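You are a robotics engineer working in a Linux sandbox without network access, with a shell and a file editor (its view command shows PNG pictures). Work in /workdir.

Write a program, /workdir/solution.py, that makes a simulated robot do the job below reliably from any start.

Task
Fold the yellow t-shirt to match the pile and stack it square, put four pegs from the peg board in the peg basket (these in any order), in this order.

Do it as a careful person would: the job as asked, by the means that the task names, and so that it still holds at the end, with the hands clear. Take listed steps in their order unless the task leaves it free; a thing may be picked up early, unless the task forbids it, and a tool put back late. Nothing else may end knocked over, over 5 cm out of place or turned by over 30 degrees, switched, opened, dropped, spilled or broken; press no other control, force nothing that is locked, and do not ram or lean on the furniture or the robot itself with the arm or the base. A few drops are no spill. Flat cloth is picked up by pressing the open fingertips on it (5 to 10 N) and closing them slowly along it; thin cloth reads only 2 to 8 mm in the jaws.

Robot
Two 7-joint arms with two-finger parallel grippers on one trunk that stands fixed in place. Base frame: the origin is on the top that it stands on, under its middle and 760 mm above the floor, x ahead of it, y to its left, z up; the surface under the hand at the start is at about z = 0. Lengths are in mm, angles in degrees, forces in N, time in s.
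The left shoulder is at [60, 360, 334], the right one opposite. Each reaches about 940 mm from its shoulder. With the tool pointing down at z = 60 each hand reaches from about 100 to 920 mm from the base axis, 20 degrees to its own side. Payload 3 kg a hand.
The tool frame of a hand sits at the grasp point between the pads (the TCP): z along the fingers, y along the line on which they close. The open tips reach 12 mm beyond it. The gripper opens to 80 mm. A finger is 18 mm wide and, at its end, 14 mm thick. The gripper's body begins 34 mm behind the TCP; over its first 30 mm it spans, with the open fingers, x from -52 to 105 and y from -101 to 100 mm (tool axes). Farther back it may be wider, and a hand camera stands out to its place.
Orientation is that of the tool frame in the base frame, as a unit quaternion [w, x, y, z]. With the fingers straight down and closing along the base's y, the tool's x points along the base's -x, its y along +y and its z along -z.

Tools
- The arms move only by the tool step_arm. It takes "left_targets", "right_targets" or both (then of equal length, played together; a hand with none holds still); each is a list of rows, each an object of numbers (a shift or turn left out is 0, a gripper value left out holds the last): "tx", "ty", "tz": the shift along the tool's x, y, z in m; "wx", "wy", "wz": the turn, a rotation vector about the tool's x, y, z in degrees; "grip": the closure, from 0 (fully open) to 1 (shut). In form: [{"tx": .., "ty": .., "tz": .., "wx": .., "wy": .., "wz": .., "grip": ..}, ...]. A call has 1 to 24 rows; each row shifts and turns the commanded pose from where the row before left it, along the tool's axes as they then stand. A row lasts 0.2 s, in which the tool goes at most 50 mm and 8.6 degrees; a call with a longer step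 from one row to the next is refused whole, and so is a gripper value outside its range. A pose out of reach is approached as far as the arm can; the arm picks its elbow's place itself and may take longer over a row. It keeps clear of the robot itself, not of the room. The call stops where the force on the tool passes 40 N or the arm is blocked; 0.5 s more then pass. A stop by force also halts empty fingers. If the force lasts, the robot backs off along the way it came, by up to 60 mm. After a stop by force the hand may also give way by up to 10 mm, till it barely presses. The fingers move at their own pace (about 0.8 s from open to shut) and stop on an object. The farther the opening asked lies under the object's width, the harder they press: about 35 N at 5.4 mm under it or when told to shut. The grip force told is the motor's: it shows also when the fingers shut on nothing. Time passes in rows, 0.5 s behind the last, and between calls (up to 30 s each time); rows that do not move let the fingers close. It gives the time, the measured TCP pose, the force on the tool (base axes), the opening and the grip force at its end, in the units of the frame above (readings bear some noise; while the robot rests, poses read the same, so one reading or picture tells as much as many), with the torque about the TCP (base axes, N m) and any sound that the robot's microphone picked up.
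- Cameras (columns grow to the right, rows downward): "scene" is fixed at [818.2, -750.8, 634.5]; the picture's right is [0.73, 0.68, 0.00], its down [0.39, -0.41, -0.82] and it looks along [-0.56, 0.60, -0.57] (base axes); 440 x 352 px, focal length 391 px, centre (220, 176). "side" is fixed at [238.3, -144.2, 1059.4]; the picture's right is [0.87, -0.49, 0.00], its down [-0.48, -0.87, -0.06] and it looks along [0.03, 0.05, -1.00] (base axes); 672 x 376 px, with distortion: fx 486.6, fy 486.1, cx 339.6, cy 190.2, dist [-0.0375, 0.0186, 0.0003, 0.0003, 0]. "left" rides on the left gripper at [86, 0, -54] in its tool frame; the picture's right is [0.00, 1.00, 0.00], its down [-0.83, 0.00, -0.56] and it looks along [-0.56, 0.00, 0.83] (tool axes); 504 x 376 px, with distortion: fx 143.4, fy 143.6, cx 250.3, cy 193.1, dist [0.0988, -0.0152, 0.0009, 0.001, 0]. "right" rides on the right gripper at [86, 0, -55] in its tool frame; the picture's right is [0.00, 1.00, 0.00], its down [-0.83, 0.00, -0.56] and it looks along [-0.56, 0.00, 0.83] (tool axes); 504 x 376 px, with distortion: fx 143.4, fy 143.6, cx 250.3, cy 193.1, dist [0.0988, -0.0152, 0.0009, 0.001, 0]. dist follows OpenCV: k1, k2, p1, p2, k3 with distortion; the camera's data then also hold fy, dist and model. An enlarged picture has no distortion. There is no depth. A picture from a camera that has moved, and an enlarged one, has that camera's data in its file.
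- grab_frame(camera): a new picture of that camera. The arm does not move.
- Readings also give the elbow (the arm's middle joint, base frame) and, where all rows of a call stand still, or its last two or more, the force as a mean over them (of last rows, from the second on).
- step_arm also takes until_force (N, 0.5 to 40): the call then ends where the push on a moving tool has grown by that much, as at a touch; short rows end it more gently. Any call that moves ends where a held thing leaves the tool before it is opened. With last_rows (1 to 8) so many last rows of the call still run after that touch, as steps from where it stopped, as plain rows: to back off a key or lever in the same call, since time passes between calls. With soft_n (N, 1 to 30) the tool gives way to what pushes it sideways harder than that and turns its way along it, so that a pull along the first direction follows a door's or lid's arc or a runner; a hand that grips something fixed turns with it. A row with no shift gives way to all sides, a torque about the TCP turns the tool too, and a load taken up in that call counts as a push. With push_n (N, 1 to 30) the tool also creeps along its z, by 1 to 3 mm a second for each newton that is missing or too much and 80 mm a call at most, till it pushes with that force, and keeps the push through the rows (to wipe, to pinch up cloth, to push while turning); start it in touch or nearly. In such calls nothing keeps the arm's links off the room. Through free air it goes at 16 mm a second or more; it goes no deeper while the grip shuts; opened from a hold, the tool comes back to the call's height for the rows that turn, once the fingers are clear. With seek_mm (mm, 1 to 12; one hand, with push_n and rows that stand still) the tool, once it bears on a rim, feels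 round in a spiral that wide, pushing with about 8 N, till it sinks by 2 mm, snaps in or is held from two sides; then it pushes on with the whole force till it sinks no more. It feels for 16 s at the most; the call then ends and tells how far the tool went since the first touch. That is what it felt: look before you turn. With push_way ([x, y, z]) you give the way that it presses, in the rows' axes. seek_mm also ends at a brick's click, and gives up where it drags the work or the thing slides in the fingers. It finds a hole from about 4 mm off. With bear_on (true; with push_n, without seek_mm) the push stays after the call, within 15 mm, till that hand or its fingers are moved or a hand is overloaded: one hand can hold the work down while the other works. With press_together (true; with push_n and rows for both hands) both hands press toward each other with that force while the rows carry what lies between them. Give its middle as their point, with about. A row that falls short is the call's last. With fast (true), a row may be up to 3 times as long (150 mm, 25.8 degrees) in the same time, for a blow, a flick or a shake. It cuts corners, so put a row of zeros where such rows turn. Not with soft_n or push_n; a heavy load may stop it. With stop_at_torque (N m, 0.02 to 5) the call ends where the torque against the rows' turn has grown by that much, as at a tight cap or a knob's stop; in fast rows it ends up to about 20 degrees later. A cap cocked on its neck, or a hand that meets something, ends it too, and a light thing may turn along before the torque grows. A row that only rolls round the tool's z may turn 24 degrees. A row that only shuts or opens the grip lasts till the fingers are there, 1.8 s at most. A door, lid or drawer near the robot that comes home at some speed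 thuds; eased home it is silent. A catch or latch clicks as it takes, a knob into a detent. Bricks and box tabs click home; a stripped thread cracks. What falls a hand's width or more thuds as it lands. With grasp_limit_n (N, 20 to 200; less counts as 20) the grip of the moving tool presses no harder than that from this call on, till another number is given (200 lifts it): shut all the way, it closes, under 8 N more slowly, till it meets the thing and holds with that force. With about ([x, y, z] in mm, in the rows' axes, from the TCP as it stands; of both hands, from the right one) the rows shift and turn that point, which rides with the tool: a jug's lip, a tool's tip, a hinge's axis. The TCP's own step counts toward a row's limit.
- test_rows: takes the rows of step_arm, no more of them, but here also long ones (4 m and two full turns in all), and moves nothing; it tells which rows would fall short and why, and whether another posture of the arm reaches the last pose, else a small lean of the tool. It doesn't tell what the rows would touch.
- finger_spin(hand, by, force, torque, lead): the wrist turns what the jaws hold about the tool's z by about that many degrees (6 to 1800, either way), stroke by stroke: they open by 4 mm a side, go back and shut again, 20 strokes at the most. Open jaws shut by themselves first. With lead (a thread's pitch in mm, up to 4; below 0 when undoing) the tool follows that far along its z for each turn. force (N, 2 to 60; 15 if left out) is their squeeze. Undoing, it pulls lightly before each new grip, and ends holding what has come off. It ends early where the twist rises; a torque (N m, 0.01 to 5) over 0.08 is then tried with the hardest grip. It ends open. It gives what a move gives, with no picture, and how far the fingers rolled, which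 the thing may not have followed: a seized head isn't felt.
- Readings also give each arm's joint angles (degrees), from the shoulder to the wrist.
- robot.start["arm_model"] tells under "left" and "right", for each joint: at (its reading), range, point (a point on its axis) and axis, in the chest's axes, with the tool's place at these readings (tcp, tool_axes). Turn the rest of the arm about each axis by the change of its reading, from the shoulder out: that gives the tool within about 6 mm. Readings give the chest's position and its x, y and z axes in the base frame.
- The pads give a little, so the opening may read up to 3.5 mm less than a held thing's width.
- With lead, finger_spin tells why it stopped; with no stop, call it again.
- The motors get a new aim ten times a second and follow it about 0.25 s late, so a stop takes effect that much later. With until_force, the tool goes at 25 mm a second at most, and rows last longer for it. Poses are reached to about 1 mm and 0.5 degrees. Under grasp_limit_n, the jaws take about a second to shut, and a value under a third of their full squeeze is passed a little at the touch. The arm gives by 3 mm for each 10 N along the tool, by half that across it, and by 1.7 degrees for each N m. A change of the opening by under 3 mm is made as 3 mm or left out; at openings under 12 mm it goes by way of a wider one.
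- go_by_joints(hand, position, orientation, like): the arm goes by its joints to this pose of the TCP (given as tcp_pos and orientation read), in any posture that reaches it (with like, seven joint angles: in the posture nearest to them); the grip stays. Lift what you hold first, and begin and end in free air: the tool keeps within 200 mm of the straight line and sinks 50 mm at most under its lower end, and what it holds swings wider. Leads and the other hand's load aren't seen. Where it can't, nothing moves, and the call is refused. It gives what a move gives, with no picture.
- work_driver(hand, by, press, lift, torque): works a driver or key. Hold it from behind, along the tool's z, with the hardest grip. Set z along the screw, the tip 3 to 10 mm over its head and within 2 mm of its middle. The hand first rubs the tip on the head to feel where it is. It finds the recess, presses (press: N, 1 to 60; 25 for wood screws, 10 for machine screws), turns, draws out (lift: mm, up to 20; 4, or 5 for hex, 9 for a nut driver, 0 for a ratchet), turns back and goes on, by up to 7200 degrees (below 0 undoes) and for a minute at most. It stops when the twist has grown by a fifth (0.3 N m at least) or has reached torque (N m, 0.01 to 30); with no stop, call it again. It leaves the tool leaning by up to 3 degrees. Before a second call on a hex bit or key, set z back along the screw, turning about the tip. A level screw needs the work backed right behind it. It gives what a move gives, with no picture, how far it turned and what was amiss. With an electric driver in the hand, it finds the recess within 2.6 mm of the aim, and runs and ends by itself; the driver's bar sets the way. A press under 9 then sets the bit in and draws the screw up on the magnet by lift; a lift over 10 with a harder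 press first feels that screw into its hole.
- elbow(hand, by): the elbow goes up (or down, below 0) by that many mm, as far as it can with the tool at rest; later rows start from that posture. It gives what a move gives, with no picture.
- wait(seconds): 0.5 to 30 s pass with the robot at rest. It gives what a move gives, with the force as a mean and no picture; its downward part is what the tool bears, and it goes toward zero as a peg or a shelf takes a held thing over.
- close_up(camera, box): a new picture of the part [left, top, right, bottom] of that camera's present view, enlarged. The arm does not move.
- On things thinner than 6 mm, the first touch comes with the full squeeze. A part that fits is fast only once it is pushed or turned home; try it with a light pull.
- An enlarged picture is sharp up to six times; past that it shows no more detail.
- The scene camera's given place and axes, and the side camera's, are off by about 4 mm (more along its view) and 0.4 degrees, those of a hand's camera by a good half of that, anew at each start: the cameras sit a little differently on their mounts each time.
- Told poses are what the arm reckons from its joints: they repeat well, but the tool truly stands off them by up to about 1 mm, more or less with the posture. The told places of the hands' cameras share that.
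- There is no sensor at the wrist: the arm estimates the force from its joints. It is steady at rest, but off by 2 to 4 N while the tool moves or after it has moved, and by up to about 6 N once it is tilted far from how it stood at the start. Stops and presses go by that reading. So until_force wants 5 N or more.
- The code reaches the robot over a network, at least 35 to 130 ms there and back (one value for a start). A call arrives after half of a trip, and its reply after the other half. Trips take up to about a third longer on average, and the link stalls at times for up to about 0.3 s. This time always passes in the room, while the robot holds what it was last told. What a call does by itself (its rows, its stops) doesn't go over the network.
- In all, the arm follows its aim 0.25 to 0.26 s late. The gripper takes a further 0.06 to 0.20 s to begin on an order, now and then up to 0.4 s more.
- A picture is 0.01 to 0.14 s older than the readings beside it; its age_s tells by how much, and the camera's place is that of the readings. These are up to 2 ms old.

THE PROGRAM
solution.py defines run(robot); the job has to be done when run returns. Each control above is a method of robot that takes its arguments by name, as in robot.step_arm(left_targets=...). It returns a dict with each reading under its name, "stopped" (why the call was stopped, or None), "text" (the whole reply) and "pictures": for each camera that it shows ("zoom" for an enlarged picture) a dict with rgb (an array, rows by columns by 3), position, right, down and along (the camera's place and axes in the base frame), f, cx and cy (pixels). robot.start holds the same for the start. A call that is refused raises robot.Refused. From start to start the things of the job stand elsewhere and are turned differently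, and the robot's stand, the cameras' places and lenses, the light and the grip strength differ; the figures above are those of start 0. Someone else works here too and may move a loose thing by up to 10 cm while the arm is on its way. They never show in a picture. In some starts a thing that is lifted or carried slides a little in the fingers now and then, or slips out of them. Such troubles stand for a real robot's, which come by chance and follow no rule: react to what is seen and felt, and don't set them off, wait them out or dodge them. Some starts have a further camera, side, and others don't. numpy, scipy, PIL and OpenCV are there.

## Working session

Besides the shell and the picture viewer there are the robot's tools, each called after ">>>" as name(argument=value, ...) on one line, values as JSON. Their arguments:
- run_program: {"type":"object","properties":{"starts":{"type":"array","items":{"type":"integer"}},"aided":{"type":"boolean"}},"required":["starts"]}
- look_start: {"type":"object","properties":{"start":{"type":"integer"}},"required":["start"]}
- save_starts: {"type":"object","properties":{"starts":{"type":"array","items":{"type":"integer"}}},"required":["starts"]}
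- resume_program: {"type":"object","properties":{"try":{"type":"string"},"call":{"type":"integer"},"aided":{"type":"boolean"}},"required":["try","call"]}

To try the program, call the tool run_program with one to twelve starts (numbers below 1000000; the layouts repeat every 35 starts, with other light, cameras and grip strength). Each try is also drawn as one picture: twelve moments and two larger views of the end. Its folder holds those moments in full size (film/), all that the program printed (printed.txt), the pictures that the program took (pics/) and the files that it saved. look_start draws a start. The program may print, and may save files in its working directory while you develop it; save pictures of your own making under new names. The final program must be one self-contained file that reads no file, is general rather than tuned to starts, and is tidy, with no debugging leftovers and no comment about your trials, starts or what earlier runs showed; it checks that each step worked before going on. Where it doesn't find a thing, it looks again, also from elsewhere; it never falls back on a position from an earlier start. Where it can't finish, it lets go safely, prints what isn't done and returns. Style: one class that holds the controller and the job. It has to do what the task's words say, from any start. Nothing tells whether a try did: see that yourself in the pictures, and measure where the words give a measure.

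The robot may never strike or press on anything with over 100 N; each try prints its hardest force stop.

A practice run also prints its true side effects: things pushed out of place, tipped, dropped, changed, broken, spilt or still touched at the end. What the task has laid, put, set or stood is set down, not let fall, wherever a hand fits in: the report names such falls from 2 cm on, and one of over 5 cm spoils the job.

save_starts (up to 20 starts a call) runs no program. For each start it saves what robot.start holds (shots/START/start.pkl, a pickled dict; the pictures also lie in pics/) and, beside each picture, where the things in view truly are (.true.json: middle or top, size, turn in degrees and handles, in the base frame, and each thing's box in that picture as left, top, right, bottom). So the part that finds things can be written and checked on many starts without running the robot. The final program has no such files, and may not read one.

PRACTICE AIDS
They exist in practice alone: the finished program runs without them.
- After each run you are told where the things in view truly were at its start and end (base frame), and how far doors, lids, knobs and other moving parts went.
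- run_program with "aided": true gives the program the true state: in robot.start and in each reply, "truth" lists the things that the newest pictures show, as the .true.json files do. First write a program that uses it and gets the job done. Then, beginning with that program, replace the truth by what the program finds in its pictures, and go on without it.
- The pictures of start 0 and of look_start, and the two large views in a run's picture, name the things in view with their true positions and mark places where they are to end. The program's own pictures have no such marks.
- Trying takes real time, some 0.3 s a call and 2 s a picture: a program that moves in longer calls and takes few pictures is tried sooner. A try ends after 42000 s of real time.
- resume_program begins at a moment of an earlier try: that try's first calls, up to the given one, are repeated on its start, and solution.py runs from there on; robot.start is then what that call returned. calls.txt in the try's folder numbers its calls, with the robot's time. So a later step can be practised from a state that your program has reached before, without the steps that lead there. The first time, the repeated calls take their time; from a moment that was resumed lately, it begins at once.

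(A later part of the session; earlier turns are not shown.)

View /workdir/tmp/o1.jpg

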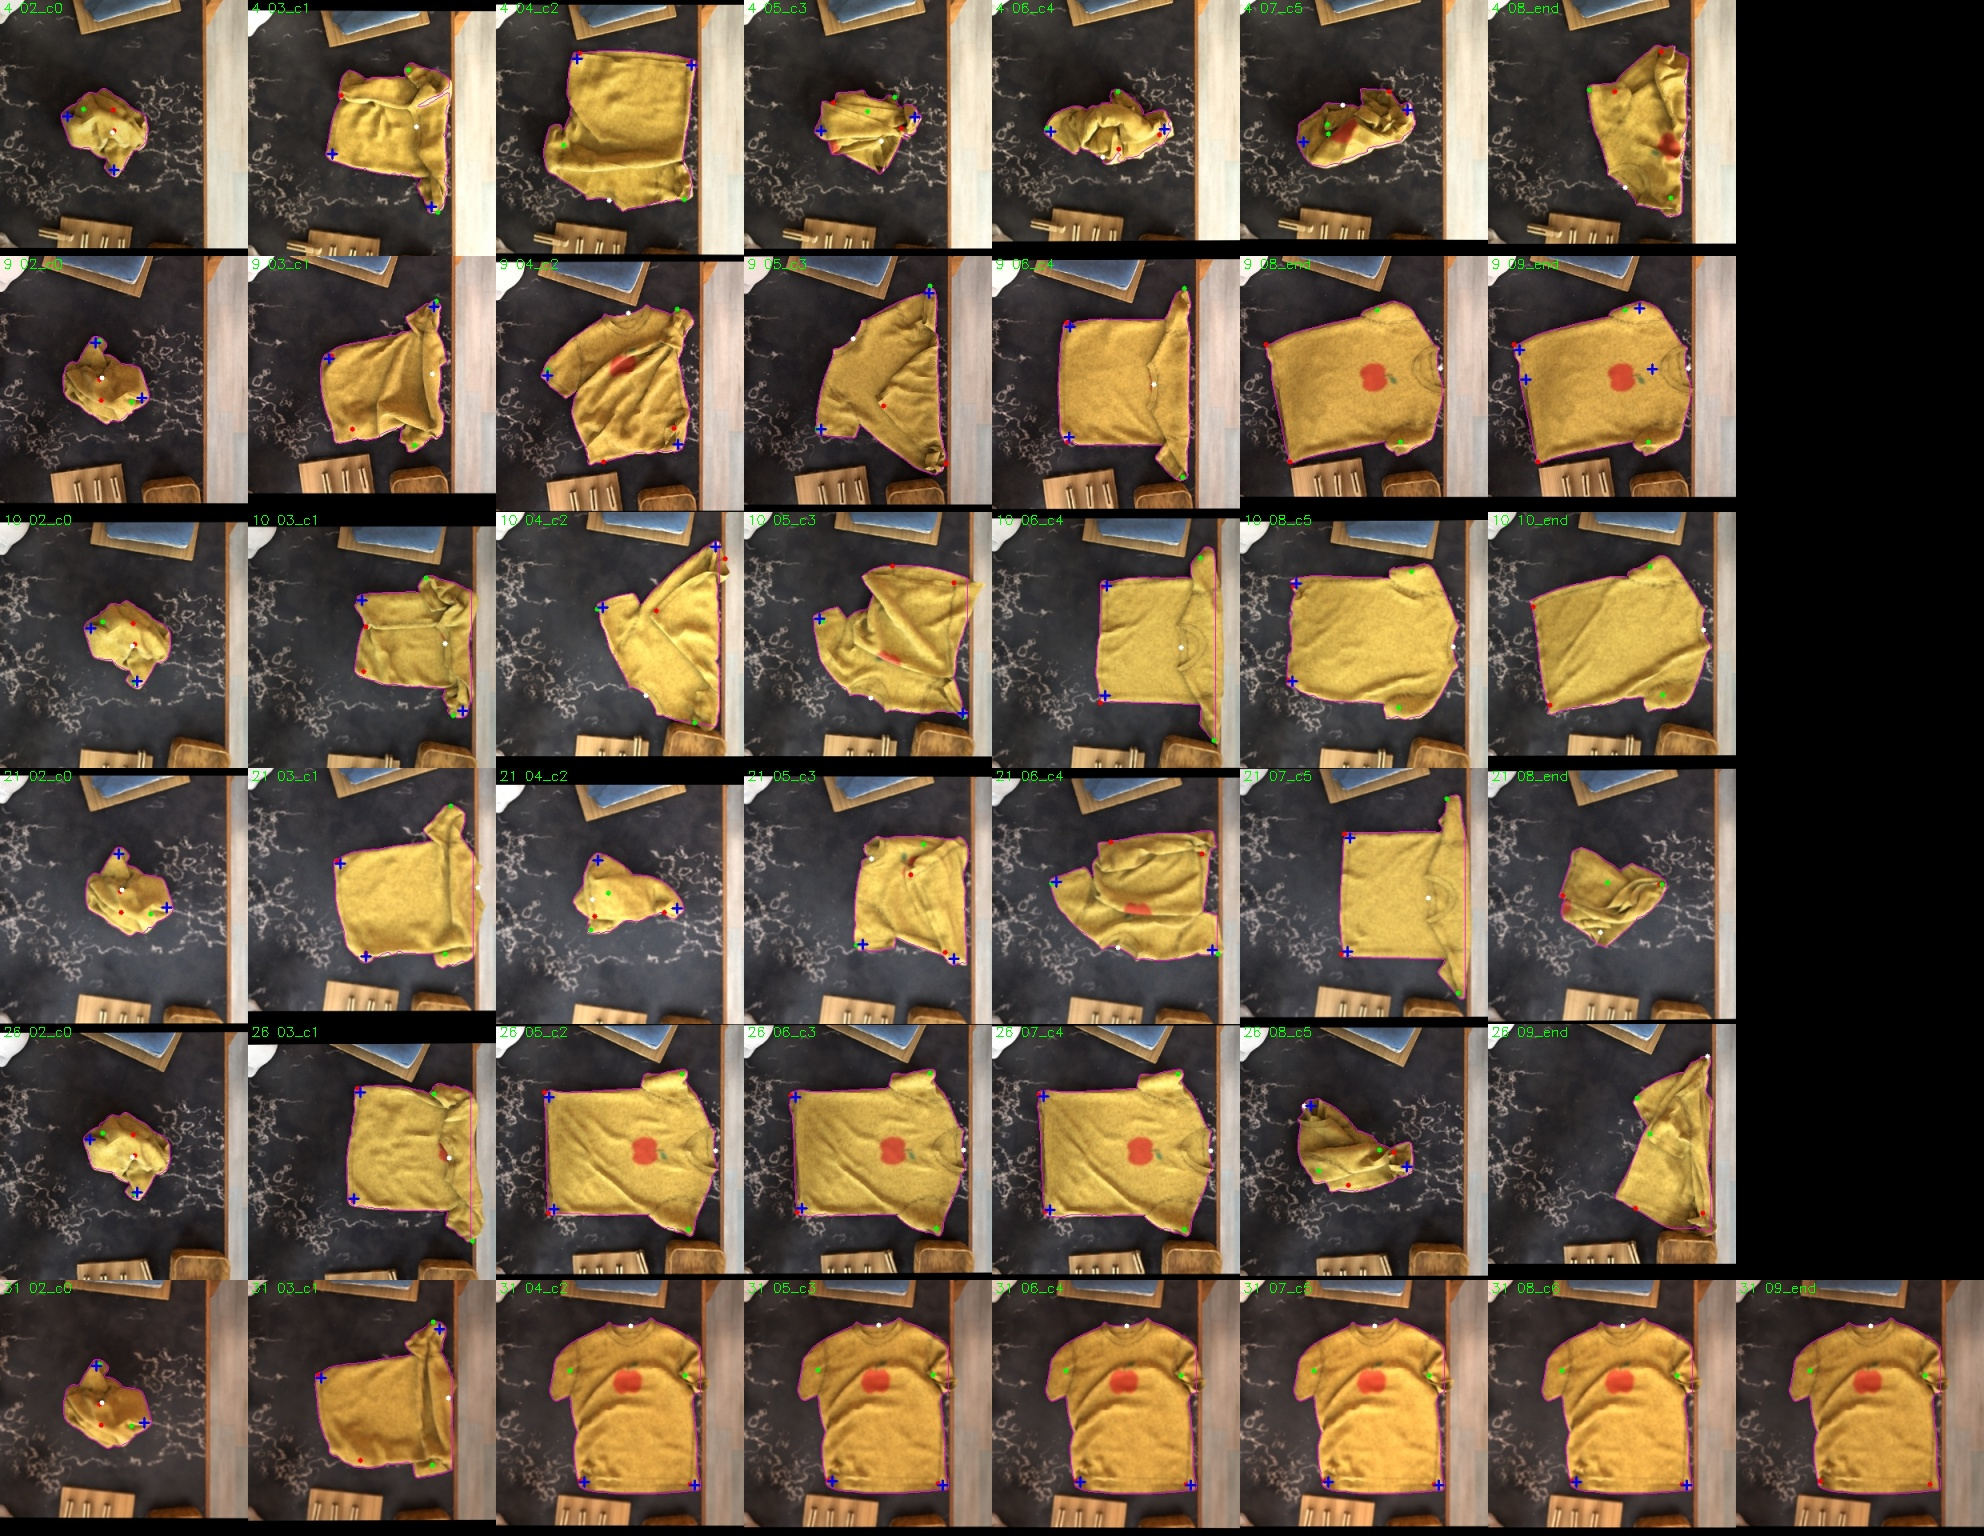

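View /workdir/tmp/o.jpg

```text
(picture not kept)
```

```bash
cd /workdir; cut -c1-230 runs/008_start1/log.txt | grep -v "^    truth hang" | sed -n '1,200p'
```

```text
    var 4
[   4|  1.8] {'fast': True} 6 L 340 -20 560 (-0 -0 -0) F 1 0 0 w40.0 g0 j-4/14 R 400 -400 340 (0 0 -0) F -1 -0 0 w40.0 g0 j-38/-13
    edge 624.0 lane -310.0 184.0
    truth 01_survey [[439.0, -65.0, 2.0], [384.0, -71.0, 1.0], [332.0, 29.0, 1.0], [428.0, -148.0, 1.0]] [281.0, -46.0, 4.0] 0.2 98.0
    red 0.0
    truth 02_c0 [[439.0, -65.0, 2.0], [384.0, -71.0, 1.0], [332.0, 29.0, 1.0], [428.0, -148.0, 1.0]] [281.0, -46.0, 4.0] 0.2 98.0
[  11|  3.8] {'fast': True} 5 L 330 27 140 (0 -2 -0) F 0 -0 1 w36.0 g0 j1/15 R 450 -136 140 (-1 0 0) F 1 0 2 w36.0 g0 j4/-3
[  30|  5.2] {} 4 L 329 25 24 (1 -0 0) F -1 -1 0 w36.0 g0 j22/5 R 449 -135 23 (-1 -1 1) F 0 0 1 w36.0 g0 j23/0
[ 244| 11.4] {'push_n': 7} 4 L 330 24 15 (-1 2 9) F -0 0 7 w3.2 g29 j24/5 R 450 -135 16 (-0 0 7) F -2 -0 7 w7.5 g4 j25/0
[ 320| 13.6] {'fast': True} 8 L 241 68 477 (-1 -0 3) F 1 -0 -0 w3.2 g29 j-39/9 R 241 -130 476 (-1 -1 4) F 1 0 0 w4.2 g33 j-49/11
[ 465| 19.0] {'until_force': 6} 24 L 240 185 477 (0 -0 0) F 1 -0 -0 w3.2 g29 j-56/0 R 240 -246 477 (1 -1 -0) F -0 1 -1 w4.2 g32 j-63/0
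[ 522| 21.2] {'until_force': 6} 13 L 241 214 477 (-1 35 -0) F 0 -5 -1 w3.2 g28 j-59/-2 R 240 -277 477 (0 -34 0) F 0 5 0 w4.0 g32 j-66/-3
    taut 491.0
[ 606| 24.4] {'fast': True} 13 L 579 170 70 (-0 -1 -0) F -0 -3 -0 w3.2 g29 j27/-10 R 578 -294 69 (1 -1 1) F -2 2 0 w4.2 g32 j24/-14
[ 638| 25.6] {} 1 L 579 170 70 (0 -0 0) F -0 -2 -0 w36.2 g0 j27/-10 R 578 -294 69 (0 -0 -0) F -1 0 0 w36.2 g0 j24/-14
[ 647| 27.8] {'fast': True} 8 L 338 -71 559 (2 -2 1) F 0 -0 -1 w40.2 g0 j3/9 R 400 -400 341 (-0 -0 -1) F 1 1 -0 w40.2 g0 j-40/-20
    red 0.0
    truth 03_c1 [[345.0, -236.0, 11.0], [375.0, 74.0, 6.0], [579.0, 125.0, 1.0], [566.0, -313.0, 1.0]] [513.0, -73.0, 6.0] 0.6 38.0
[ 653| 29.8] {'fast': True} 5 L 382 59 140 (0 -1 -0) F 1 1 -0 w30.2 g0 j2/-4 R 367 -224 140 (-1 -0 0) F 0 0 0 w30.2 g0 j-11/-2
[ 663| 31.2] {} 4 L 382 58 24 (-0 0 -0) F 0 -0 -0 w30.2 g0 j23/-2 R 356 -224 25 (0 0 -1) F 0 1 1 w30.2 g0 j14/-7
[ 713| 33.4] {'push_n': 7} 4 L 382 57 16 (0 1 8) F 1 1 6 w2.0 g33 j24/-2 R 356 -225 18 (-0 1 6) F -0 0 7 w2.2 g33 j16/-8
[ 768| 36.0] {'fast': True} 9 L 586 82 475 (-2 -3 5) F 0 -1 -1 w2.0 g33 j6/-10 R 582 -205 479 (2 0 1) F -0 -0 0 w2.2 g33 j-3/0
[ 801| 38.2] {'until_force': 6} 6 L 586 104 475 (1 4 -0) F 0 -4 -2 w2.0 g33 j4/-10 R 582 -228 476 (0 -3 -1) F -0 5 0 w2.2 g33 j-4/-1
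    taut 332.7
    truth 04_hang [[582.0, -236.0, 463.0], [586.0, 117.0, 467.0], [578.0, 107.0, 111.0], [579.0, -238.0, 118.0]] [585.0, -59.0, 62.0] 0.1 472.0
[ 887| 42.5] {} 18 L 234 144 26 (-2 -0 -0) F -1 -4 -0 w2.0 g32 j11/0 R 183 -178 26 (-2 3 -0) F 1 4 0 w2.2 g33 j9/19
[ 919| 44.1] {} 1 L 233 144 26 (0 -0 -0) F -0 0 0 w30.0 g0 j10/0 R 181 -179 26 (2 1 0) F 0 1 0 w30.2 g0 j9/19
[ 941| 47.3] {'fast': True} 8 L 341 -76 557 (-1 3 3) F 1 0 -0 w40.0 g0 j5/14 R 400 -400 339 (-0 0 1) F -0 1 0 w40.2 g0 j-38/-13
    red 0.0
    flat? 265.4 329.2 414.0 area 137128 red 0.0
    truth 05_c2 [[165.0, -82.0, 8.0], [235.0, 174.0, 11.0], [528.0, 99.0, 1.0], [443.0, -219.0, 1.0]] [594.0, -81.0, 2.0] 0.9 30.0
[ 947| 49.5] {'fast': True} 6 L 324 163 140 (-0 -0 -1) F 1 0 -1 w30.0 g0 j-10/2 R 249 -83 139 (-1 0 1) F 1 -0 0 w30.2 g0 j-13/25
[ 971| 51.8] {} 5 L 244 163 24 (-1 -0 -0) F 2 -1 -1 w30.0 g0 j11/3 R 180 -82 24 (0 -0 -0) F -1 1 1 w30.2 g0 j15/0
[1081| 58.0] {'push_n': 7} 4 L 245 165 16 (-1 -3 8) F 0 -3 6 w2.0 g32 j13/1 R 180 -83 16 (-0 0 9) F 1 0 7 w2.8 g6 j17/-5
[1142| 61.6] {'fast': True} 11 L 587 68 478 (-3 -2 2) F 0 0 0 w2.0 g33 j7/1 R 582 -189 480 (2 -2 -0) F -0 1 -0 w2.8 g7 j-2/0
[1176| 64.0] {'until_force': 6} 9 L 587 107 477 (1 2 0) F -0 -5 -2 w2.0 g33 j4/0 R 581 -229 477 (0 -2 0) F 0 4 0 w2.8 g6 j-4/-2
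    taut 336.2
    truth 06_hang [[580.0, -232.0, 463.0], [586.0, 112.0, 469.0], [583.0, 105.0, 123.0], [573.0, -220.0, 122.0]] [594.0, -55.0, 66.0] 0.1 480.0
[1252| 68.2] {} 18 L 234 147 26 (-2 -1 0) F -0 -3 0 w2.0 g32 j11/7 R 182 -179 26 (-1 2 0) F -0 5 0 w2.8 g6 j9/18
[1271| 69.4] {} 1 L 234 148 24 (0 -1 1) F 0 -0 0 w30.0 g0 j11/7 R 181 -180 26 (1 1 0) F -0 2 -0 w29.8 g0 j9/18
[1287| 71.8] {'fast': True} 8 L 340 -76 559 (0 2 1) F 2 -0 -1 w40.0 g0 j5/25 R 401 -398 340 (-1 -2 0) F -1 0 -0 w39.8 g0 j-38/-14
    red 0.0
    flat? 262.2 318.2 406.4 area 135868 red 0.0
    truth 07_c3 [[159.0, -84.0, 9.0], [238.0, 166.0, 9.0], [514.0, 94.0, 1.0], [438.0, -215.0, 1.0]] [588.0, -75.0, 2.0] 0.9 29.0
[1292| 74.0] {'fast': True} 6 L 329 165 141 (-1 -0 -1) F -0 0 1 w30.0 g0 j-10/15 R 250 -83 138 (-2 1 2) F 1 1 0 w29.8 g0 j-12/23
[1301| 75.5] {} 5 L 248 164 24 (-0 -0 0) F 2 -1 0 w30.0 g0 j12/13 R 177 -82 24 (-0 -1 0) F 1 1 1 w29.8 g0 j15/-1
[1418| 81.7] {'push_n': 7} 4 L 250 167 16 (-1 -2 8) F 2 -2 8 w4.0 g9 j14/12 R 177 -82 15 (0 0 9) F -1 -2 12 w3.5 g33 j17/-8
[1487| 85.1] {'fast': True} 11 L 586 64 476 (-2 3 4) F 1 -1 -1 w3.8 g9 j8/11 R 585 -192 478 (-1 -1 2) F 0 1 0 w3.5 g33 j-1/-1
[1535| 87.7] {'until_force': 6} 9 L 584 100 477 (2 7 -0) F 0 -5 -1 w3.8 g9 j4/9 R 584 -227 476 (1 -6 0) F -0 6 1 w3.5 g33 j-3/-3
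    taut 327.0
    truth 08_hang [[584.0, -242.0, 462.0], [584.0, 91.0, 469.0], [552.0, 101.0, 144.0], [561.0, -229.0, 132.0]] [591.0, -50.0, 78.0] 0.1 484.0
[1618| 92.0] {} 18 L 232 142 27 (-1 -2 -1) F 0 -4 -1 w3.8 g9 j11/12 R 183 -172 26 (-2 0 0) F 2 6 1 w3.2 g34 j10/17
[1642| 93.2] {} 1 L 232 143 27 (0 -0 0) F 1 -1 -1 w29.8 g0 j11/11 R 183 -173 26 (0 1 0) F 0 2 1 w30.2 g0 j9/17
[1665| 95.5] {'fast': True} 8 L 342 -72 560 (-2 -1 -0) F 1 -0 -1 w39.8 g0 j5/37 R 400 -401 339 (-0 1 1) F 0 0 2 w40.2 g0 j-39/-15
    red 0.0
    flat? 281.1 329.7 409.5 area 138964 red 0.0
    truth 09_c4 [[145.0, -122.0, 7.0], [212.0, 151.0, 11.0], [489.0, 110.0, 1.0], [447.0, -217.0, 1.0]] [581.0, -61.0, 2.0] 0.9 25.0
    truth 10_c4 [[145.0, -122.0, 7.0], [212.0, 151.0, 11.0], [489.0, 110.0, 1.0], [447.0, -217.0, 1.0]] [581.0, -61.0, 2.0] 0.9 25.0
[1675| 99.8] {'fast': True} 7 L 478 150 140 (-0 0 0) F 0 -1 -0 w29.8 g0 j43/80 R 214 140 137 (-0 1 3) F -0 0 0 w30.2 g0 j16/29
[1683|103.6] joints left L 479 150 140 (-0 0 -0) F 0 1 -1 w29.8 g0 j7/6
[1711|105.8] {} 4 L 477 151 24 (1 -1 0) F 0 -0 -2 w29.8 g0 j25/1 R 213 141 25 (1 -0 -1) F 1 1 1 w30.2 g0 j32/19
[1762|108.2] {'push_n': 7} 4 R 213 142 16 (0 -1 9) F 2 2 5 w2.5 g34 j33/18 L 479 152 16 (-2 -1 8) F 2 -1 7 w4.5 g33 j26/1
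[1827|111.1] {} 11 L 441 -33 28 (2 -1 5) F 1 -1 0 w4.2 g33 j33/14 R 200 70 29 (0 1 3) F 0 1 2 w2.5 g33 j24/18
[1868|112.8] {} 1 L 442 -34 28 (-0 0 -0) F 1 -0 -0 w30.2 g0 j33/14 R 200 70 29 (-0 0 0) F 0 1 2 w29.5 g0 j24/18
[1906|116.5] {'fast': True} 12 L 340 -73 559 (0 0 1) F 1 -0 -2 w40.2 g0 j11/72 R 402 -399 340 (-2 -1 0) F -1 2 0 w39.5 g0 j-38/-15
    truth 11_side [[145.0, -122.0, 7.0], [204.0, 85.0, 22.0], [441.0, -32.0, 14.0], [447.0, -217.0, 1.0]] [580.0, -59.0, 2.0] 0.7 42.0
[1912|119.1] {'fast': True} 6 L 157 -109 141 (3 -1 -1) F 1 -0 -1 w30.2 g0 j-18/117 R 404 -237 140 (-0 -0 -0) F -0 0 1 w29.5 g0 j-6/2
[1925|123.4] joints left L 160 -110 140 (-0 1 -0) F 1 0 -1 w30.2 g0 j8/-7
[1936|124.8] {} 4 L 160 -110 23 (-0 0 1) F -0 -0 0 w30.2 g0 j26/-3 R 404 -237 24 (0 0 0) F 0 1 2 w29.5 g0 j17/-3
[1985|127.2] {'push_n': 7} 4 L 160 -110 15 (-0 0 8) F -1 -2 5 w3.5 g33 j27/-2 R 404 -238 18 (-1 1 6) F 0 1 7 w3.0 g33 j19/-4
[2054|130.2] {} 12 L 171 -49 30 (-0 -1 2) F 1 -0 1 w3.5 g33 j20/-2 R 443 -19 32 (1 -0 0) F -1 0 1 w3.0 g33 j29/15
[2088|131.3] {} 1 L 171 -49 30 (0 -0 0) F 1 -0 1 w29.5 g0 j20/-2 R 443 -20 31 (0 0 1) F -0 1 0 w29.8 g0 j29/15
[2123|134.2] {'fast': True} 11 L 340 -74 560 (-0 1 0) F 1 -1 0 w39.5 g0 j4/-7 R 400 -400 340 (0 0 0) F 1 1 1 w40.0 g0 j-38/-3
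    strip [373.1, -16.7] -7.6 411.6 164.4
    truth 12_side [[168.0, -79.0, 2.0], [204.0, 86.0, 22.0], [440.0, -33.0, 11.0], [416.0, -45.0, 28.0]] [578.0, -65.0, 2.0] 0.4 57.0
[2128|136.3] {'fast': True} 6 L 280 106 140 (-1 0 0) F 1 -1 -1 w35.5 g0 j-12/-16 R 206 -62 141 (3 2 -1) F 0 -0 0 w36.0 g0 j-16/41
[2140|138.2] {} 5 L 226 106 28 (1 0 -0) F 2 -1 0 w35.5 g0 j13/-2 R 182 -59 28 (-1 -1 0) F 0 1 1 w36.0 g0 j16/14
[2184|140.8] {'push_n': 7} 4 L 227 106 19 (-1 1 9) F 0 0 6 w2.5 g33 j15/0 R 182 -59 21 (-0 0 7) F 0 2 6 w4.2 g33 j18/11
[2263|144.6] {} 15 L 496 33 42 (0 0 3) F 0 -2 1 w2.5 g33 j30/-13 R 502 -100 44 (-0 -0 1) F -0 0 1 w4.2 g33 j28/22
[2365|150.1] {} 1 L 495 33 42 (0 -0 0) F 1 -2 0 w35.5 g0 j30/-13 R 501 -100 44 (0 0 0) F -0 0 1 w36.2 g0 j28/22
[2396|152.9] {'fast': True} 8 L 378 290 479 (2 -0 1) F 1 -1 -1 w39.5 g0 j-39/-4 R 399 -399 340 (1 -1 0) F -0 1 0 w40.2 g0 j-38/10
    pile [396.1, 302.4] 15.0 201.7 169.5 {'name': 'folded blue t-shirt', 'centre': [394.0, 300.0, 41.0], 'size': [189.0, 229.0, 21.0], 'yaw': 105.0, 'tilt': 0, 'foot_top_z': [31.0, 52.0]}
    truth 13_pile [[522.0, -130.0, 32.0], [511.0, 24.0, 16.0], [435.0, -32.0, 11.0], [413.0, -45.0, 31.0]] [573.0, -66.0, 2.0] 0.2 57.0
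[2402|154.7] {'fast': True} 5 L 341 -74 559 (-1 1 1) F 1 0 -1 w39.5 g0 j5/24 R 400 -401 340 (-0 1 0) F -0 0 1 w40.2 g0 j-38/10
    packet [461.3, -26.9] -8.1 219.4 168.8
    truth 14_packet [[522.0, -130.0, 32.0], [511.0, 24.0, 16.0], [435.0, -32.0, 11.0], [413.0, -45.0, 31.0]] [573.0, -66.0, 2.0] 0.2 57.0
[2406|156.7] {'fast': True} 5 L 376 50 141 (0 0 -1) F 1 -0 -1 w45.5 g0 j2/14 R 356 -78 140 (2 1 0) F 0 1 1 w46.2 g0 j-2/52
[2416|158.1] {} 4 L 376 51 35 (-0 -0 1) F -1 -2 -1 w45.5 g0 j21/7 R 358 -76 36 (-0 -1 0) F -0 1 2 w46.2 g0 j22/27
[2490|162.5] {'push_n': 7} 4 L 376 50 20 (-1 0 16) F -2 -0 7 w4.5 g33 j24/6 R 358 -76 22 (0 -0 13) F -1 1 5 w2.2 g33 j24/24
[2572|168.5] {} 20 L 264 332 300 (0 -0 2) F 2 -1 -2 w4.2 g33 j69/131 R 297 207 299 (0 1 2) F 0 2 -0 w2.0 g33 j37/59
    truth 15_carry [[358.0, 191.0, 109.0], [256.0, 344.0, 144.0], [289.0, 294.0, 112.0], [326.0, 236.0, 86.0]] [255.0, 252.0, 45.0] 0.1 307.0
[2620|171.7] {} 13 L 474 387 81 (1 1 1) F 1 -1 0 w4.2 g33 j45/73 R 508 265 83 (-1 -1 -1) F -0 1 1 w2.0 g33 j65/35
[2639|172.9] {} 1 L 474 386 81 (0 0 1) F 1 -1 0 w40.2 g0 j45/73 R 508 265 83 (0 0 0) F 0 1 0 w40.0 g0 j65/35
[2659|176.4] {'fast': True} 10 L 379 292 480 (1 -2 0) F 2 0 -1 w40.2 g0 j49/148 R 398 -400 339 (2 0 1) F 0 2 0 w40.0 g0 j-42/25
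[2667|181.7] joints left L 380 290 480 (0 -0 -0) F 2 -1 -2 w40.2 g0 j-38/0
    stack [392.9, 286.7] 23.0 229.8 184.1 {'name': 'folded blue t-shirt', 'centre': [394.0, 300.0, 41.0], 'size': [189.0, 229.0, 21.0], 'yaw': 105.0, 'tilt': 0, 'foot_top_z': [31.0, 52.0]}
    truth 16_stack [[370.0, 197.0, 34.0], [357.0, 384.0, 66.0], [337.0, 299.0, 53.0], [332.0, 234.0, 53.0]] [276.0, 256.0, 29.0] 0.3 84.0
    truth 17_stack [[370.0, 197.0, 34.0], [357.0, 384.0, 66.0], [337.0, 299.0, 53.0], [332.0, 234.0, 53.0]] [276.0, 256.0, 29.0] 0.3 84.0
```

```bash
cd /workdir; t(){ echo "=== $1"; cut -c1-260 runs/008_start$1/log.txt | grep -v -E "^    truth hang|File|^    +(s\.|self\.|m =|if m|try|raise|\^)" | sed -n "$2"; }; t 3 '/flat?/,$p'; t 24 '/12_side/,$p'; t 26 '/05_c2/,/08_c5/p'
```

```text
=== 3
    flat? 289.7 339.1 413.6 area 141460 red 0.0
    truth 05_c2 [[161.0, -97.0, 10.0], [223.0, 186.0, 13.0], [565.0, 130.0, 1.0], [450.0, -189.0, 1.0]] [596.0, -44.0, 2.0] 0.9 23.0
    truth 06_c2 [[161.0, -97.0, 10.0], [223.0, 186.0, 13.0], [565.0, 130.0, 1.0], [450.0, -189.0, 1.0]] [596.0, -44.0, 2.0] 0.9 23.0
[ 861| 47.6] {'fast': True} 8 L 567 156 141 (1 -3 -1) F -3 -0 -1 w30.0 g0 j17/-14 R 229 173 139 (-2 -0 1) F 0 -0 -0 w29.8 g0 j25/43
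[ 872| 49.0] {} 4 L 568 153 24 (-1 0 -0) F -1 -1 0 w30.0 g0 j33/-8 R 227 174 24 (-0 -1 0) F -0 -0 0 w29.8 g0 j39/30
[ 936| 51.5] {'push_n': 7} 4 R 228 174 15 (-1 -0 9) F -0 0 6 w2.5 g24 j40/29 L 569 152 16 (-0 1 8) F -2 0 7 w4.0 g24 j34/-7
[1005| 54.1] {} 10 L 528 -25 30 (0 -1 2) F -2 -1 1 w4.0 g24 j38/-6 R 210 98 30 (0 1 2) F 1 0 0 w2.5 g24 j30/29
[1038| 55.3] {} 1 L 528 -25 30 (0 -0 0) F -1 -2 1 w30.0 g0 j38/-6 R 211 98 30 (-0 0 0) F 0 0 0 w30.5 g0 j30/29
[1068| 58.5] {'fast': True} 12 L 340 -39 560 (0 2 0) F -0 -2 0 w40.0 g0 j-1/6 R 401 -398 342 (-1 -2 -2) F -1 -0 -0 w40.5 g0 j-37/-4
    truth 07_side [[162.0, -97.0, 10.0], [206.0, 107.0, 24.0], [519.0, -42.0, 9.0], [450.0, -188.0, 3.0]] [596.0, -40.0, 2.0] 0.7 33.0
[1074| 60.6] {'fast': True} 6 L 176 -89 140 (1 -1 -0) F -1 -2 -2 w30.0 g0 j6/16 R 433 -210 140 (-2 0 0) F 0 -1 -0 w30.5 g0 j-1/17
[1088| 62.0] {} 4 L 177 -90 24 (-0 0 0) F -2 -0 -0 w30.0 g0 j25/7 R 431 -211 24 (1 1 -0) F -1 -1 2 w30.5 g0 j20/8
[1236| 68.2] {'push_n': 7} 4 L 177 -91 15 (-0 0 9) F -3 -0 6 w3.2 g24 j26/6 R 431 -212 16 (-0 1 8) F -3 -0 7 w4.0 g9 j22/7
[1301| 70.9] {} 11 L 193 -12 30 (0 -1 2) F -1 -3 0 w3.5 g24 j18/6 R 474 -10 29 (1 -0 3) F -2 -1 2 w3.8 g8 j33/19
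[1339| 72.1] {} 1 L 193 -12 30 (0 0 -0) F -2 -2 0 w30.2 g0 j18/6 R 474 -9 29 (0 -0 0) F -1 -0 3 w29.2 g0 j33/19
[1372| 74.9] {'fast': True} 10 L 339 -35 560 (1 -2 0) F -3 -1 -0 w40.5 g0 j-2/13 R 400 -401 338 (-0 1 2) F -1 -0 0 w39.8 g0 j-37/2
    strip [387.4, -2.1] -17.4 416.8 144.3
    truth 08_side [[187.0, -24.0, 23.0], [206.0, 109.0, 25.0], [518.0, -42.0, 9.0], [462.0, -46.0, 22.0]] [594.0, -44.0, 2.0] 0.4 53.0
[1378| 77.0] {'fast': True} 6 L 279 106 141 (-2 -1 -1) F -1 -1 -1 w36.5 g0 j-12/5 R 198 -16 138 (-1 1 3) F -0 0 -1 w35.8 g0 j-13/65
[1392| 78.9] {} 5 L 215 105 28 (0 0 0) F -0 -1 1 w36.5 g0 j13/-6 R 196 -13 28 (1 -2 0) F 0 -1 -0 w35.8 g0 j21/27
[1465| 81.6] {'push_n': 7} 4 L 217 105 20 (-1 -1 8) F -1 -1 6 w3.2 g24 j15/-10 R 196 -13 19 (-0 -0 9) F 0 -2 7 w4.0 g24 j23/24
[1572| 85.4] {} 16 L 552 6 42 (-0 -0 3) F -1 -2 1 w3.0 g24 j36/7 R 501 -97 42 (-0 1 3) F -0 -1 1 w4.0 g24 j31/30
[1609| 86.6] {} 1 L 552 6 42 (1 -0 -0) F -1 -2 0 w36.0 g0 j36/7 R 501 -97 42 (0 0 -0) F -0 -1 0 w36.0 g0 j31/30
[1661| 89.4] {'fast': True} 9 L 379 288 481 (1 2 -1) F -3 -1 0 w40.0 g0 j-39/11 R 400 -398 341 (0 -2 -1) F 1 0 -0 w40.0 g0 j-39/17
    pile [414.1, 331.6] -10.0 203.3 169.2 {'name': 'folded blue t-shirt', 'centre': [413.0, 332.0, 41.0], 'size': [189.0, 229.0, 21.0], 'yaw': 79.0, 'tilt': 0, 'foot_top_z': [31.0, 52.0]}
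    truth 09_pile [[545.0, -116.0, 12.0], [577.0, 5.0, 23.0], [512.0, -41.0, 8.0], [459.0, -49.0, 13.0]] [589.0, -42.0, 2.0] 0.2 56.0
[1667| 91.0] {'fast': True} 4 L 341 -37 560 (-1 -0 0) F -1 -1 -2 w40.0 g0 j-2/44 R 400 -400 340 (-0 0 -0) F 0 0 -1 w40.0 g0 j-39/17
    packet [478.8, -24.1] -14.9 215.9 140.9
    truth 10_packet [[545.0, -116.0, 12.0], [577.0, 5.0, 23.0], [512.0, -41.0, 8.0], [459.0, -49.0, 13.0]] [589.0, -42.0, 2.0] 0.2 56.0
[1680| 95.8] {'fast': True} 5 L 410 46 138 (1 -0 2) F -1 10 2 w66.0 g0 j-35/-103 R 384 -54 138 (1 2 2) F 0 -11 -3 w66.0 g0 j9/63
[1690| 99.5] joints left L 414 40 158 (-4 6 -18) F 2 -5 39 w66.0 g0 j4/1
[1692|100.3] joints left L 414 40 158 (-4 6 -18) F 2 -5 38 w66.0 g0 j4/1
    Traceback (most recent call last):
    ~~~~~~~^^^^^^^^^^^^^^^^^^^^^^^^^^^^^
    ~~~~~~~~^^^^^^^^^^^^^^^^^^^^^^^^^^^^^^^^^^^^^^^^^^^^^^^^^^^^^^^^^^^^^^^^^^^^^^^^^^^^^^^^^^^^^^^^^^^^^^
<run_path>.Trouble: a hand cannot get to its place

=== 24
    truth 12_side [[168.0, -168.0, 9.0], [163.0, 7.0, 16.0], [479.0, -56.0, 8.0], [448.0, -49.0, 28.0]] [566.0, -42.0, 4.0] 0.4 39.0
[2586|162.5] {'fast': True} 6 L 167 26 140 (-1 -1 -0) F 0 -1 -0 w35.6 g0 j-11/28 R 263 -142 140 (1 1 0) F 0 -0 -1 w36.3 g0 j-17/43
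[2595|164.0] {} 5 L 165 24 28 (1 1 0) F 1 -1 2 w35.6 g0 j16/7 R 184 -140 28 (-0 -1 0) F -0 -1 0 w36.3 g0 j14/40
[2650|168.2] {'push_n': 7} 5 L 166 24 17 (-0 0 10) F 1 -1 3 w2.0 g9 j19/3 R 184 -143 17 (0 3 11) F 1 -1 5 w2.7 g30 j17/35
    Traceback (most recent call last):
    ~~~~~~^^^^^^^^^^^^^^^^^^^^^^^^^^^^^^^^^^^^
    ~~~~~~~^^^^^^^^^^^^^^^^^^^^^
    ~~~~~~^^^^^^^^^^^^^^^^^^^^^^^^^^^^^^^^^^^^^^^^^^^^^^^^^^^^^^^^^^^^^^^
<run_path>.Trouble: stopped in row 5 (right hand): the force on the tool passed its limit at 51 N (the readings are from after the stop); the commanded pose is now the measured one

=== 26
    truth 05_c2 [[181.0, 178.0, 2.0], [190.0, -124.0, 8.0], [540.0, -164.0, 3.0], [523.0, 225.0, 8.0]] [607.0, 33.0, 2.0] 0.9 33.0
[1025| 52.8] {'fast': True} 5 L 273 168 141 (0 -1 -1) F 2 3 1 w29.7 g0 j-11/17 R 285 -116 137 (-1 2 3) F 2 -0 1 w29.7 g0 j-14/49
[1050| 55.2] {} 5 L 192 166 23 (0 1 1) F 1 1 0 w29.7 g0 j10/20 R 204 -114 24 (-0 -0 -0) F 2 -1 -0 w29.7 g0 j15/26
[1126| 59.1] {'push_n': 7} 5 L 190 168 16 (2 -2 7) F 2 0 4 w19.8 g0 j12/19 R 204 -115 16 (1 1 8) F 3 -0 3 w19.8 g0 j17/20
    TROUBLE stopped in row 3 (left hand): the force on the tool passed its limit at 47 N (the readings are from after the stop); the commanded pose is now the measured one
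[1144| 60.1] {} 1 L 190 168 16 (-0 0 0) F 2 -1 6 w35.4 g0 j12/19 R 204 -115 16 (0 -0 0) F 3 -0 3 w35.4 g0 j17/20
[1163| 62.9] {'fast': True} 8 L 339 20 560 (1 -0 0) F 2 1 1 w39.9 g0 j-11/17 R 400 -400 340 (0 0 -0) F 2 -1 0 w39.6 g0 j-37/-3
    red 3088.0
    truth 06_c3 [[175.0, 169.0, 2.0], [192.0, -124.0, 8.0], [540.0, -164.0, 3.0], [523.0, 225.0, 8.0]] [607.0, 33.0, 2.0] 0.9 33.0
[1168| 64.8] {'fast': True} 5 L 271 165 140 (-2 -0 -0) F 1 2 1 w29.7 g0 j-10/17 R 285 -114 139 (-2 1 1) F 2 0 1 w29.7 g0 j-13/43
[1176| 66.5] {} 5 L 189 164 23 (-0 1 1) F 1 2 -0 w29.7 g0 j11/21 R 203 -112 23 (1 -1 1) F 1 -0 1 w29.7 g0 j14/21
[1394| 78.9] {'push_n': 7} 5 L 187 166 16 (2 -2 7) F 1 -0 11 w2.7 g8 j12/20 R 202 -112 16 (1 0 7) F 1 -0 5 w2.1 g7 j16/15
    TROUBLE stopped in row 5 (left hand): the force on the tool passed its limit at 54 N (the readings are from after the stop); the commanded pose is now the measured one
[1421| 80.5] {} 1 L 187 166 17 (0 0 -0) F 1 1 0 w35.7 g0 j12/20 R 202 -112 16 (0 0 -0) F 1 0 2 w35.7 g0 j16/15
[1441| 83.2] {'fast': True} 8 L 339 21 560 (1 -1 0) F 2 3 -0 w39.6 g0 j-11/18 R 400 -400 339 (0 0 1) F 2 -0 0 w39.9 g0 j-38/-8
    red 3084.0
    truth 07_c4 [[175.0, 171.0, 2.0], [193.0, -120.0, 12.0], [540.0, -164.0, 3.0], [523.0, 225.0, 8.0]] [606.0, 33.0, 2.0] 0.9 33.0
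[1448| 85.4] {'fast': True} 6 L 268 169 140 (-0 -1 -0) F 2 1 2 w29.7 g0 j-11/17 R 284 -116 140 (-1 1 1) F 3 -1 -0 w30.0 g0 j-13/34
[1458| 87.0] {} 5 L 188 168 23 (-0 0 1) F 2 2 1 w29.7 g0 j11/21 R 204 -115 23 (-1 -0 1) F 2 2 1 w30.0 g0 j14/18
[1627| 95.0] {'push_n': 7} 5 L 187 170 17 (2 -1 6) F 3 1 2 w2.4 g11 j12/20 R 204 -115 16 (0 0 8) F -0 -2 6 w0.0 g3 j16/13
[1681| 97.8] {'fast': True} 10 L 248 90 479 (-1 0 1) F 1 1 -0 w2.4 g11 j-48/27 R 532 90 479 (0 0 1) F -0 -1 1 w0.0 g4 j19/18
    TROUBLE missed
[1773|103.1] {'fast': True} 23 L 470 31 59 (0 -1 1) F 2 2 -0 w2.1 g11 j25/1 R 398 -400 339 (2 -0 1) F 1 1 0 w39.9 g0 j-38/-7
[1797|104.3] {} 1 L 469 31 60 (0 -0 -0) F 1 1 -0 w36.3 g0 j25/1 R 398 -400 339 (0 0 0) F 1 1 0 w36.0 g0 j-38/-7
[1827|106.4] {'fast': True} 7 L 340 21 561 (-0 -1 -1) F -0 -0 1 w40.2 g0 j-11/13 R 400 -400 339 (0 -0 1) F -0 0 2 w39.9 g0 j-38/-7
    red 0.0
    truth 08_c5 [[443.0, 38.0, 47.0], [330.0, -45.0, 23.0], [407.0, 44.0, 1.0], [257.0, -8.0, 1.0]] [220.0, 154.0, 20.0] 0.3 70.0
```

```bash
cd /workdir; t(){ echo "=== $1"; cut -c1-260 runs/008_start$1/log.txt | grep -v -E "^    truth hang|File|^    +(s\.|self\.|m =|if m|try|raise|\^)" | sed -n "$2"; }; t 2 '/11_side/,$p'; t 9 '/13_packet/,$p'; t 4 '/04_c2/,/06_c4/p'; t 21 '/03_c1/,/04_c2/p;/07_c5/,$p'; t 31 '/04_c2/,/05_c3/p'
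```

```text
=== 2
    truth 11_side [[169.0, -139.0, 11.0], [208.0, -8.0, 37.0], [495.0, -47.0, 9.0], [463.0, -73.0, 26.0]] [580.0, -33.0, 3.0] 0.4 42.0
[2473|154.4] {'fast': True} 6 L 173 1 140 (-0 -3 -0) F 2 0 2 w36.0 g0 j-6/-9 R 267 -145 142 (-2 3 -2) F -1 -0 0 w36.0 g0 j-15/29
[2475|155.4] {} 5 L 172 -1 83 (1 -1 -55) F -0 1 1 w36.0 g0 j5/-8 R 228 -143 100 (-43 1 -72) F -1 -0 1 w36.0 g0 j-8/33
    Traceback (most recent call last):
    ~~~~~~^^^^^^^^^^^^^^^^^^^^^^^^^^^^^^^^^^^^
    ~~~~~~~^^^^^^^^^^^^^^^^^^^^^
    ~~~~^^^^^^^^^^^^^^^^^^^^^^^^^^^^^^^^^^^^^^^^^^^^^^^^^^^^^^^^^^^^^^^^^^^^^^^^^^^^^^^^^^^^^^^^^^^^^^^^^^^^^^^^^^^^^^^^^^^^^^^^^^^^^^^^^^^^^^^^^^^^^^^^^^^^^^^^^^^^^^^^^^
    ~~~~~~~~~^^^^^^^^^^^^^^^^^^^
<run_path>.Trouble: an arm fell short of its goal

=== 9
    truth 13_packet [[504.0, 100.0, 22.0], [523.0, -36.0, 11.0], [424.0, 12.0, 9.0], [435.0, 60.0, 12.0]] [558.0, 51.0, 3.0] 0.2 65.0
[3044|202.8] {'fast': True} 5 L 324 58 139 (2 3 1) F -0 2 -0 w45.9 g0 j-4/54 R 341 -49 141 (1 0 -1) F -0 -0 1 w46.2 g0 j0/52
[3054|204.2] {} 4 L 326 60 36 (0 -0 0) F -1 -0 1 w45.9 g0 j21/26 R 343 -48 35 (-1 -1 1) F -1 -0 1 w46.2 g0 j23/26
[3112|208.4] {'push_n': 7} 5 L 326 60 22 (-0 1 14) F -2 2 6 w1.5 g21 j23/21 R 343 -48 21 (0 -0 14) F -0 0 6 w0.0 g16 j25/22
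[3207|215.4] {} 22 L 198 474 314 (-1 -1 2) F -1 1 -1 w1.5 g21 j-77/-45 R 189 363 317 (-21 6 -1) F -0 0 -1 w0.0 g17 j48/54
    Traceback (most recent call last):
    ~~~~^^^^^^^^^^^^^^^^^^^^^^^^^^^^^^^^^^^^^^^^^^^^^^^^^^^^^^^^^^^^^^^^^^^^^^^^^^^^^^^^^^^^^^^^^^^^^^^^^^^^^^^^^^^^^^^^^^^^^^^^^^^^^^^^^^^^^^^^^^^^^^^^^^^^^^^^^^^^^^^^^^^^^^^^^^^^^^^^^^^^^^^^^^^^^^^^^^^^^^^^^^^^^^^^^^^^^^^^^^^^^^^^^^^^^^^^^^^^^^^^^^^^^^
    ~~~~~~~~~^^^^^^^^^^^^^^^^^^^
<run_path>.Trouble: an arm fell short of its goal

=== 4
    truth 04_c2 [[269.0, 201.0, 2.0], [544.0, 177.0, 8.0], [530.0, -166.0, 20.0], [227.0, -30.0, 1.0]] [342.0, -167.0, 2.0] 0.8 42.0
[ 825| 45.1] {'fast': True} 8 L 544 171 139 (3 -1 1) F -2 0 2 w30.2 g0 j-34/-113 R 263 187 141 (-0 -0 -1) F 1 -1 1 w29.8 g0 j26/34
[ 836| 49.4] joints left L 547 170 140 (0 -0 0) F 1 -1 0 w30.2 g0 j13/12
[ 846| 50.8] {} 4 L 548 170 24 (-1 -0 0) F 0 -0 2 w30.2 g0 j30/7 R 263 186 24 (-0 1 -0) F 0 1 1 w29.8 g0 j40/24
[ 988| 56.9] {'push_n': 7} 4 L 548 169 18 (-0 1 6) F -0 0 7 w0.7 g40 j31/7 R 263 187 15 (0 -1 9) F 0 0 7 w2.8 g12 j41/23
[1043| 59.6] {'fast': True} 10 L 531 150 478 (-1 -1 2) F -0 -1 -0 w0.7 g40 j-8/18 R 532 -137 476 (-2 -0 4) F -0 -1 0 w2.8 g12 j-7/15
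    TROUBLE missed
[1137| 64.1] {'fast': True} 16 L 401 400 339 (-1 -0 1) F 0 -1 -2 w39.7 g0 j-37/-1 R 472 6 60 (-2 0 -0) F 0 1 -0 w2.8 g12 j30/22
[1162| 65.2] {} 1 L 401 400 339 (0 0 0) F 0 -1 -2 w35.8 g0 j-37/-1 R 472 6 60 (0 0 0) F 0 1 -0 w35.8 g0 j30/22
[1187| 68.1] {'fast': True} 11 L 340 -4 559 (0 -0 1) F -1 -2 1 w39.7 g0 j-11/45 R 400 -400 338 (-0 0 2) F 1 1 0 w39.7 g0 j-37/4
    red 332.0
    truth 05_c3 [[453.0, -1.0, 47.0], [282.0, 65.0, 36.0], [436.0, 78.0, 4.0], [368.0, 42.0, 20.0]] [402.0, -33.0, 17.0] 0.2 63.0
[1197| 71.9] {'fast': True} 7 L 281 -4 285 (-29 -3 -145) F -2 0 1 w35.8 g0 j-28/57 R 461 -94 196 (24 122 -56) F 0 -1 1 w35.8 g0 j-62/-87
[1204| 74.4] joints left L 252 -7 140 (-0 -0 -0) F 0 -2 1 w35.8 g0 j-1/5
[1213| 78.1] joints right R 486 29 139 (-0 -0 1) F 1 0 0 w35.8 g0 j20/5
[1233| 79.5] {} 4 L 252 -6 24 (0 -0 0) F -2 -1 1 w35.8 g0 j21/0 R 486 28 24 (-0 1 -0) F 1 -0 2 w35.8 g0 j35/4
[1396| 85.6] {'push_n': 7} 4 L 252 -7 15 (-0 1 9) F -3 -1 7 w2.9 g40 j22/0 R 486 28 19 (-0 -0 5) F 1 -1 6 w5.6 g7 j36/4
[1457| 88.0] {'fast': True} 9 L 243 122 478 (-3 -0 2) F -0 -2 0 w2.8 g40 j-48/-14 R 240 -114 478 (-0 -1 2) F 2 -0 -1 w5.1 g5 j-47/13
[1509| 90.4] {'until_force': 6} 24 L 242 170 478 (1 69 0) F -0 -2 1 w2.8 g40 j-56/-14 R 241 -163 479 (-2 -69 -1) F 0 1 -0 w0.0 g31 j-53/8
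    TROUBLE stopped in row 11 (right hand): the held thing left the tool; the commanded pose is now the measured one
[1589| 94.0] {'fast': True} 15 L 470 5 60 (-0 1 -0) F -0 -0 1 w2.8 g40 j28/-20 R 400 -400 340 (-0 0 0) F 1 -1 1 w40.0 g0 j-40/-21
[1617| 95.1] {} 1 L 470 6 60 (0 -0 -0) F -0 -0 1 w35.8 g0 j28/-20 R 400 -400 340 (0 -0 0) F 1 -1 1 w36.0 g0 j-40/-21
[1652| 97.1] {'fast': True} 7 L 343 -6 560 (-3 2 -0) F -1 -1 -1 w39.8 g0 j-6/-20 R 400 -400 340 (0 -0 -0) F 1 -1 0 w40.0 g0 j-40/-21
    red 0.0
    truth 06_c4 [[376.0, -73.0, 12.0], [478.0, -35.0, 3.0], [374.0, 72.0, 7.0], [197.0, -19.0, 3.0]] [337.0, -92.0, 7.0] 0.3 94.0
=== 21
    truth 03_c1 [[354.0, -149.0, 3.0], [282.0, 82.0, 3.0], [566.0, 221.0, 10.0], [553.0, -150.0, 1.0]] [634.0, 17.0, 1.0] 0.7 58.0
[ 457| 24.1] {'fast': True} 5 L 289 76 140 (1 1 -0) F -0 -0 2 w30.2 g0 j-8/7 R 354 -155 140 (1 -0 0) F -1 -1 -2 w30.2 g0 j-8/16
[ 473| 25.5] {} 4 L 289 76 24 (1 -0 0) F -1 -1 2 w30.2 g0 j17/1 R 355 -156 24 (-0 1 0) F 0 -2 -1 w30.2 g0 j17/6
[ 631| 31.8] {'push_n': 7} 4 L 290 76 15 (-0 0 9) F -2 1 7 w0.9 g0 j19/0 R 356 -156 16 (-1 0 7) F 0 -0 7 w4.1 g37 j19/4
[ 703| 34.5] {'fast': True} 9 L 588 136 479 (2 0 1) F -3 -1 0 w0.9 g0 j2/-9 R 590 -106 477 (-0 1 3) F 0 -0 -3 w4.1 g37 j5/20
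    TROUBLE missed
[ 804| 38.4] {'fast': True} 16 L 401 400 339 (-1 0 1) F -1 1 -0 w40.0 g0 j-40/-21 R 468 16 61 (2 -2 -1) F 0 -0 -1 w4.1 g37 j30/23
[ 833| 39.6] {} 1 L 401 399 339 (0 0 0) F -1 1 -0 w36.0 g0 j-40/-21 R 469 17 61 (-1 -0 1) F 0 -1 -1 w36.0 g0 j31/23
[ 887| 42.5] {'fast': True} 11 L 339 6 561 (1 -1 -1) F 0 -2 1 w40.0 g0 j-9/19 R 401 -400 340 (-1 -0 -0) F 0 -1 -2 w40.0 g0 j-37/4
    red 0.0
    truth 04_c2 [[480.0, 13.0, 8.0], [306.0, 2.0, 35.0], [339.0, 59.0, 1.0], [295.0, -32.0, 12.0]] [300.0, 44.0, 1.0] 0.2 70.0
    truth 07_c5 [[313.0, -137.0, 2.0], [320.0, 163.0, 11.0], [575.0, 251.0, 9.0], [603.0, -234.0, 19.0]] [530.0, 4.0, 7.0] 0.7 27.0
[2083|118.4] {'fast': True} 5 L 332 153 140 (1 1 -0) F -0 -0 1 w29.6 g0 j-9/-4 R 329 -129 140 (-2 -1 -0) F 0 -2 -0 w30.2 g0 j-8/-15
[2093|119.8] {} 4 L 333 153 23 (0 1 1) F 1 0 1 w29.6 g0 j16/-7 R 328 -130 24 (-0 -0 0) F 0 -0 -1 w30.2 g0 j17/-14
[2209|126.2] {'push_n': 7} 4 L 334 154 16 (-1 -1 7) F -6 -2 21 w0.0 g1 j18/-8 R 328 -131 15 (0 1 8) F 1 0 5 w3.2 g7 j18/-12
[2252|128.7] {'fast': True} 9 L 590 156 477 (0 1 3) F -1 -1 1 w0.0 g0 j1/-5 R 591 -126 477 (-1 -1 3) F 1 -1 -2 w3.2 g7 j4/-20
    TROUBLE missed
[2333|133.3] {'fast': True} 16 L 401 400 341 (-1 -0 -1) F -1 0 1 w40.0 g0 j-39/-16 R 471 16 61 (-1 -1 -1) F 1 -1 -1 w3.2 g6 j28/-5
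[2355|134.3] {} 1 L 401 400 341 (0 0 0) F -1 0 1 w36.0 g0 j-39/-16 R 471 16 61 (0 0 0) F 1 -1 -1 w36.0 g0 j28/-5
[2370|137.1] {'fast': True} 11 L 341 6 562 (-1 -1 -2) F -0 1 1 w40.0 g0 j-9/24 R 400 -399 341 (0 -1 -1) F 0 0 -2 w40.0 g0 j-42/-25
    truth 08_end [[488.0, 44.0, 29.0], [246.0, 17.0, 32.0], [494.0, 45.0, 4.0], [358.0, 49.0, 6.0]] [341.0, -75.0, 17.0] 0.3 66.0
=== 31
    truth 04_c2 [[270.0, -185.0, 20.0], [545.0, -191.0, 6.0], [531.0, 80.0, 29.0], [243.0, 92.0, 1.0]] [396.0, 205.0, 2.0] 0.9 35.0
[1059| 58.8] {'fast': True} 6 L 506 -143 240 (50 -51 -100) F 1 -1 -1 w29.4 g0 j39/48 R 359 -239 187 (-13 52 -47) F 1 -2 -1 w29.7 g0 j-22/-18
    TROUBLE stopped in row 6 (left hand): the arm was blocked (arm near the other arm); the commanded pose is now the measured one
[1061| 59.8] {} 1 L 506 -146 242 (1 2 -2) F 1 -1 1 w35.6 g0 j38/48 R 359 -239 187 (0 0 -0) F 1 -2 -1 w35.8 g0 j-22/-18
[1067| 62.2] {'fast': True} 9 L 340 -0 561 (-0 -1 -1) F 1 -1 -1 w39.5 g0 j-39/63 R 400 -401 341 (-0 1 -1) F -0 -1 -2 w39.8 g0 j-48/-38
    red 2916.0
    truth 05_c3 [[270.0, -185.0, 20.0], [545.0, -191.0, 6.0], [531.0, 80.0, 29.0], [243.0, 92.0, 1.0]] [396.0, 205.0, 2.0] 0.9 35.0
```

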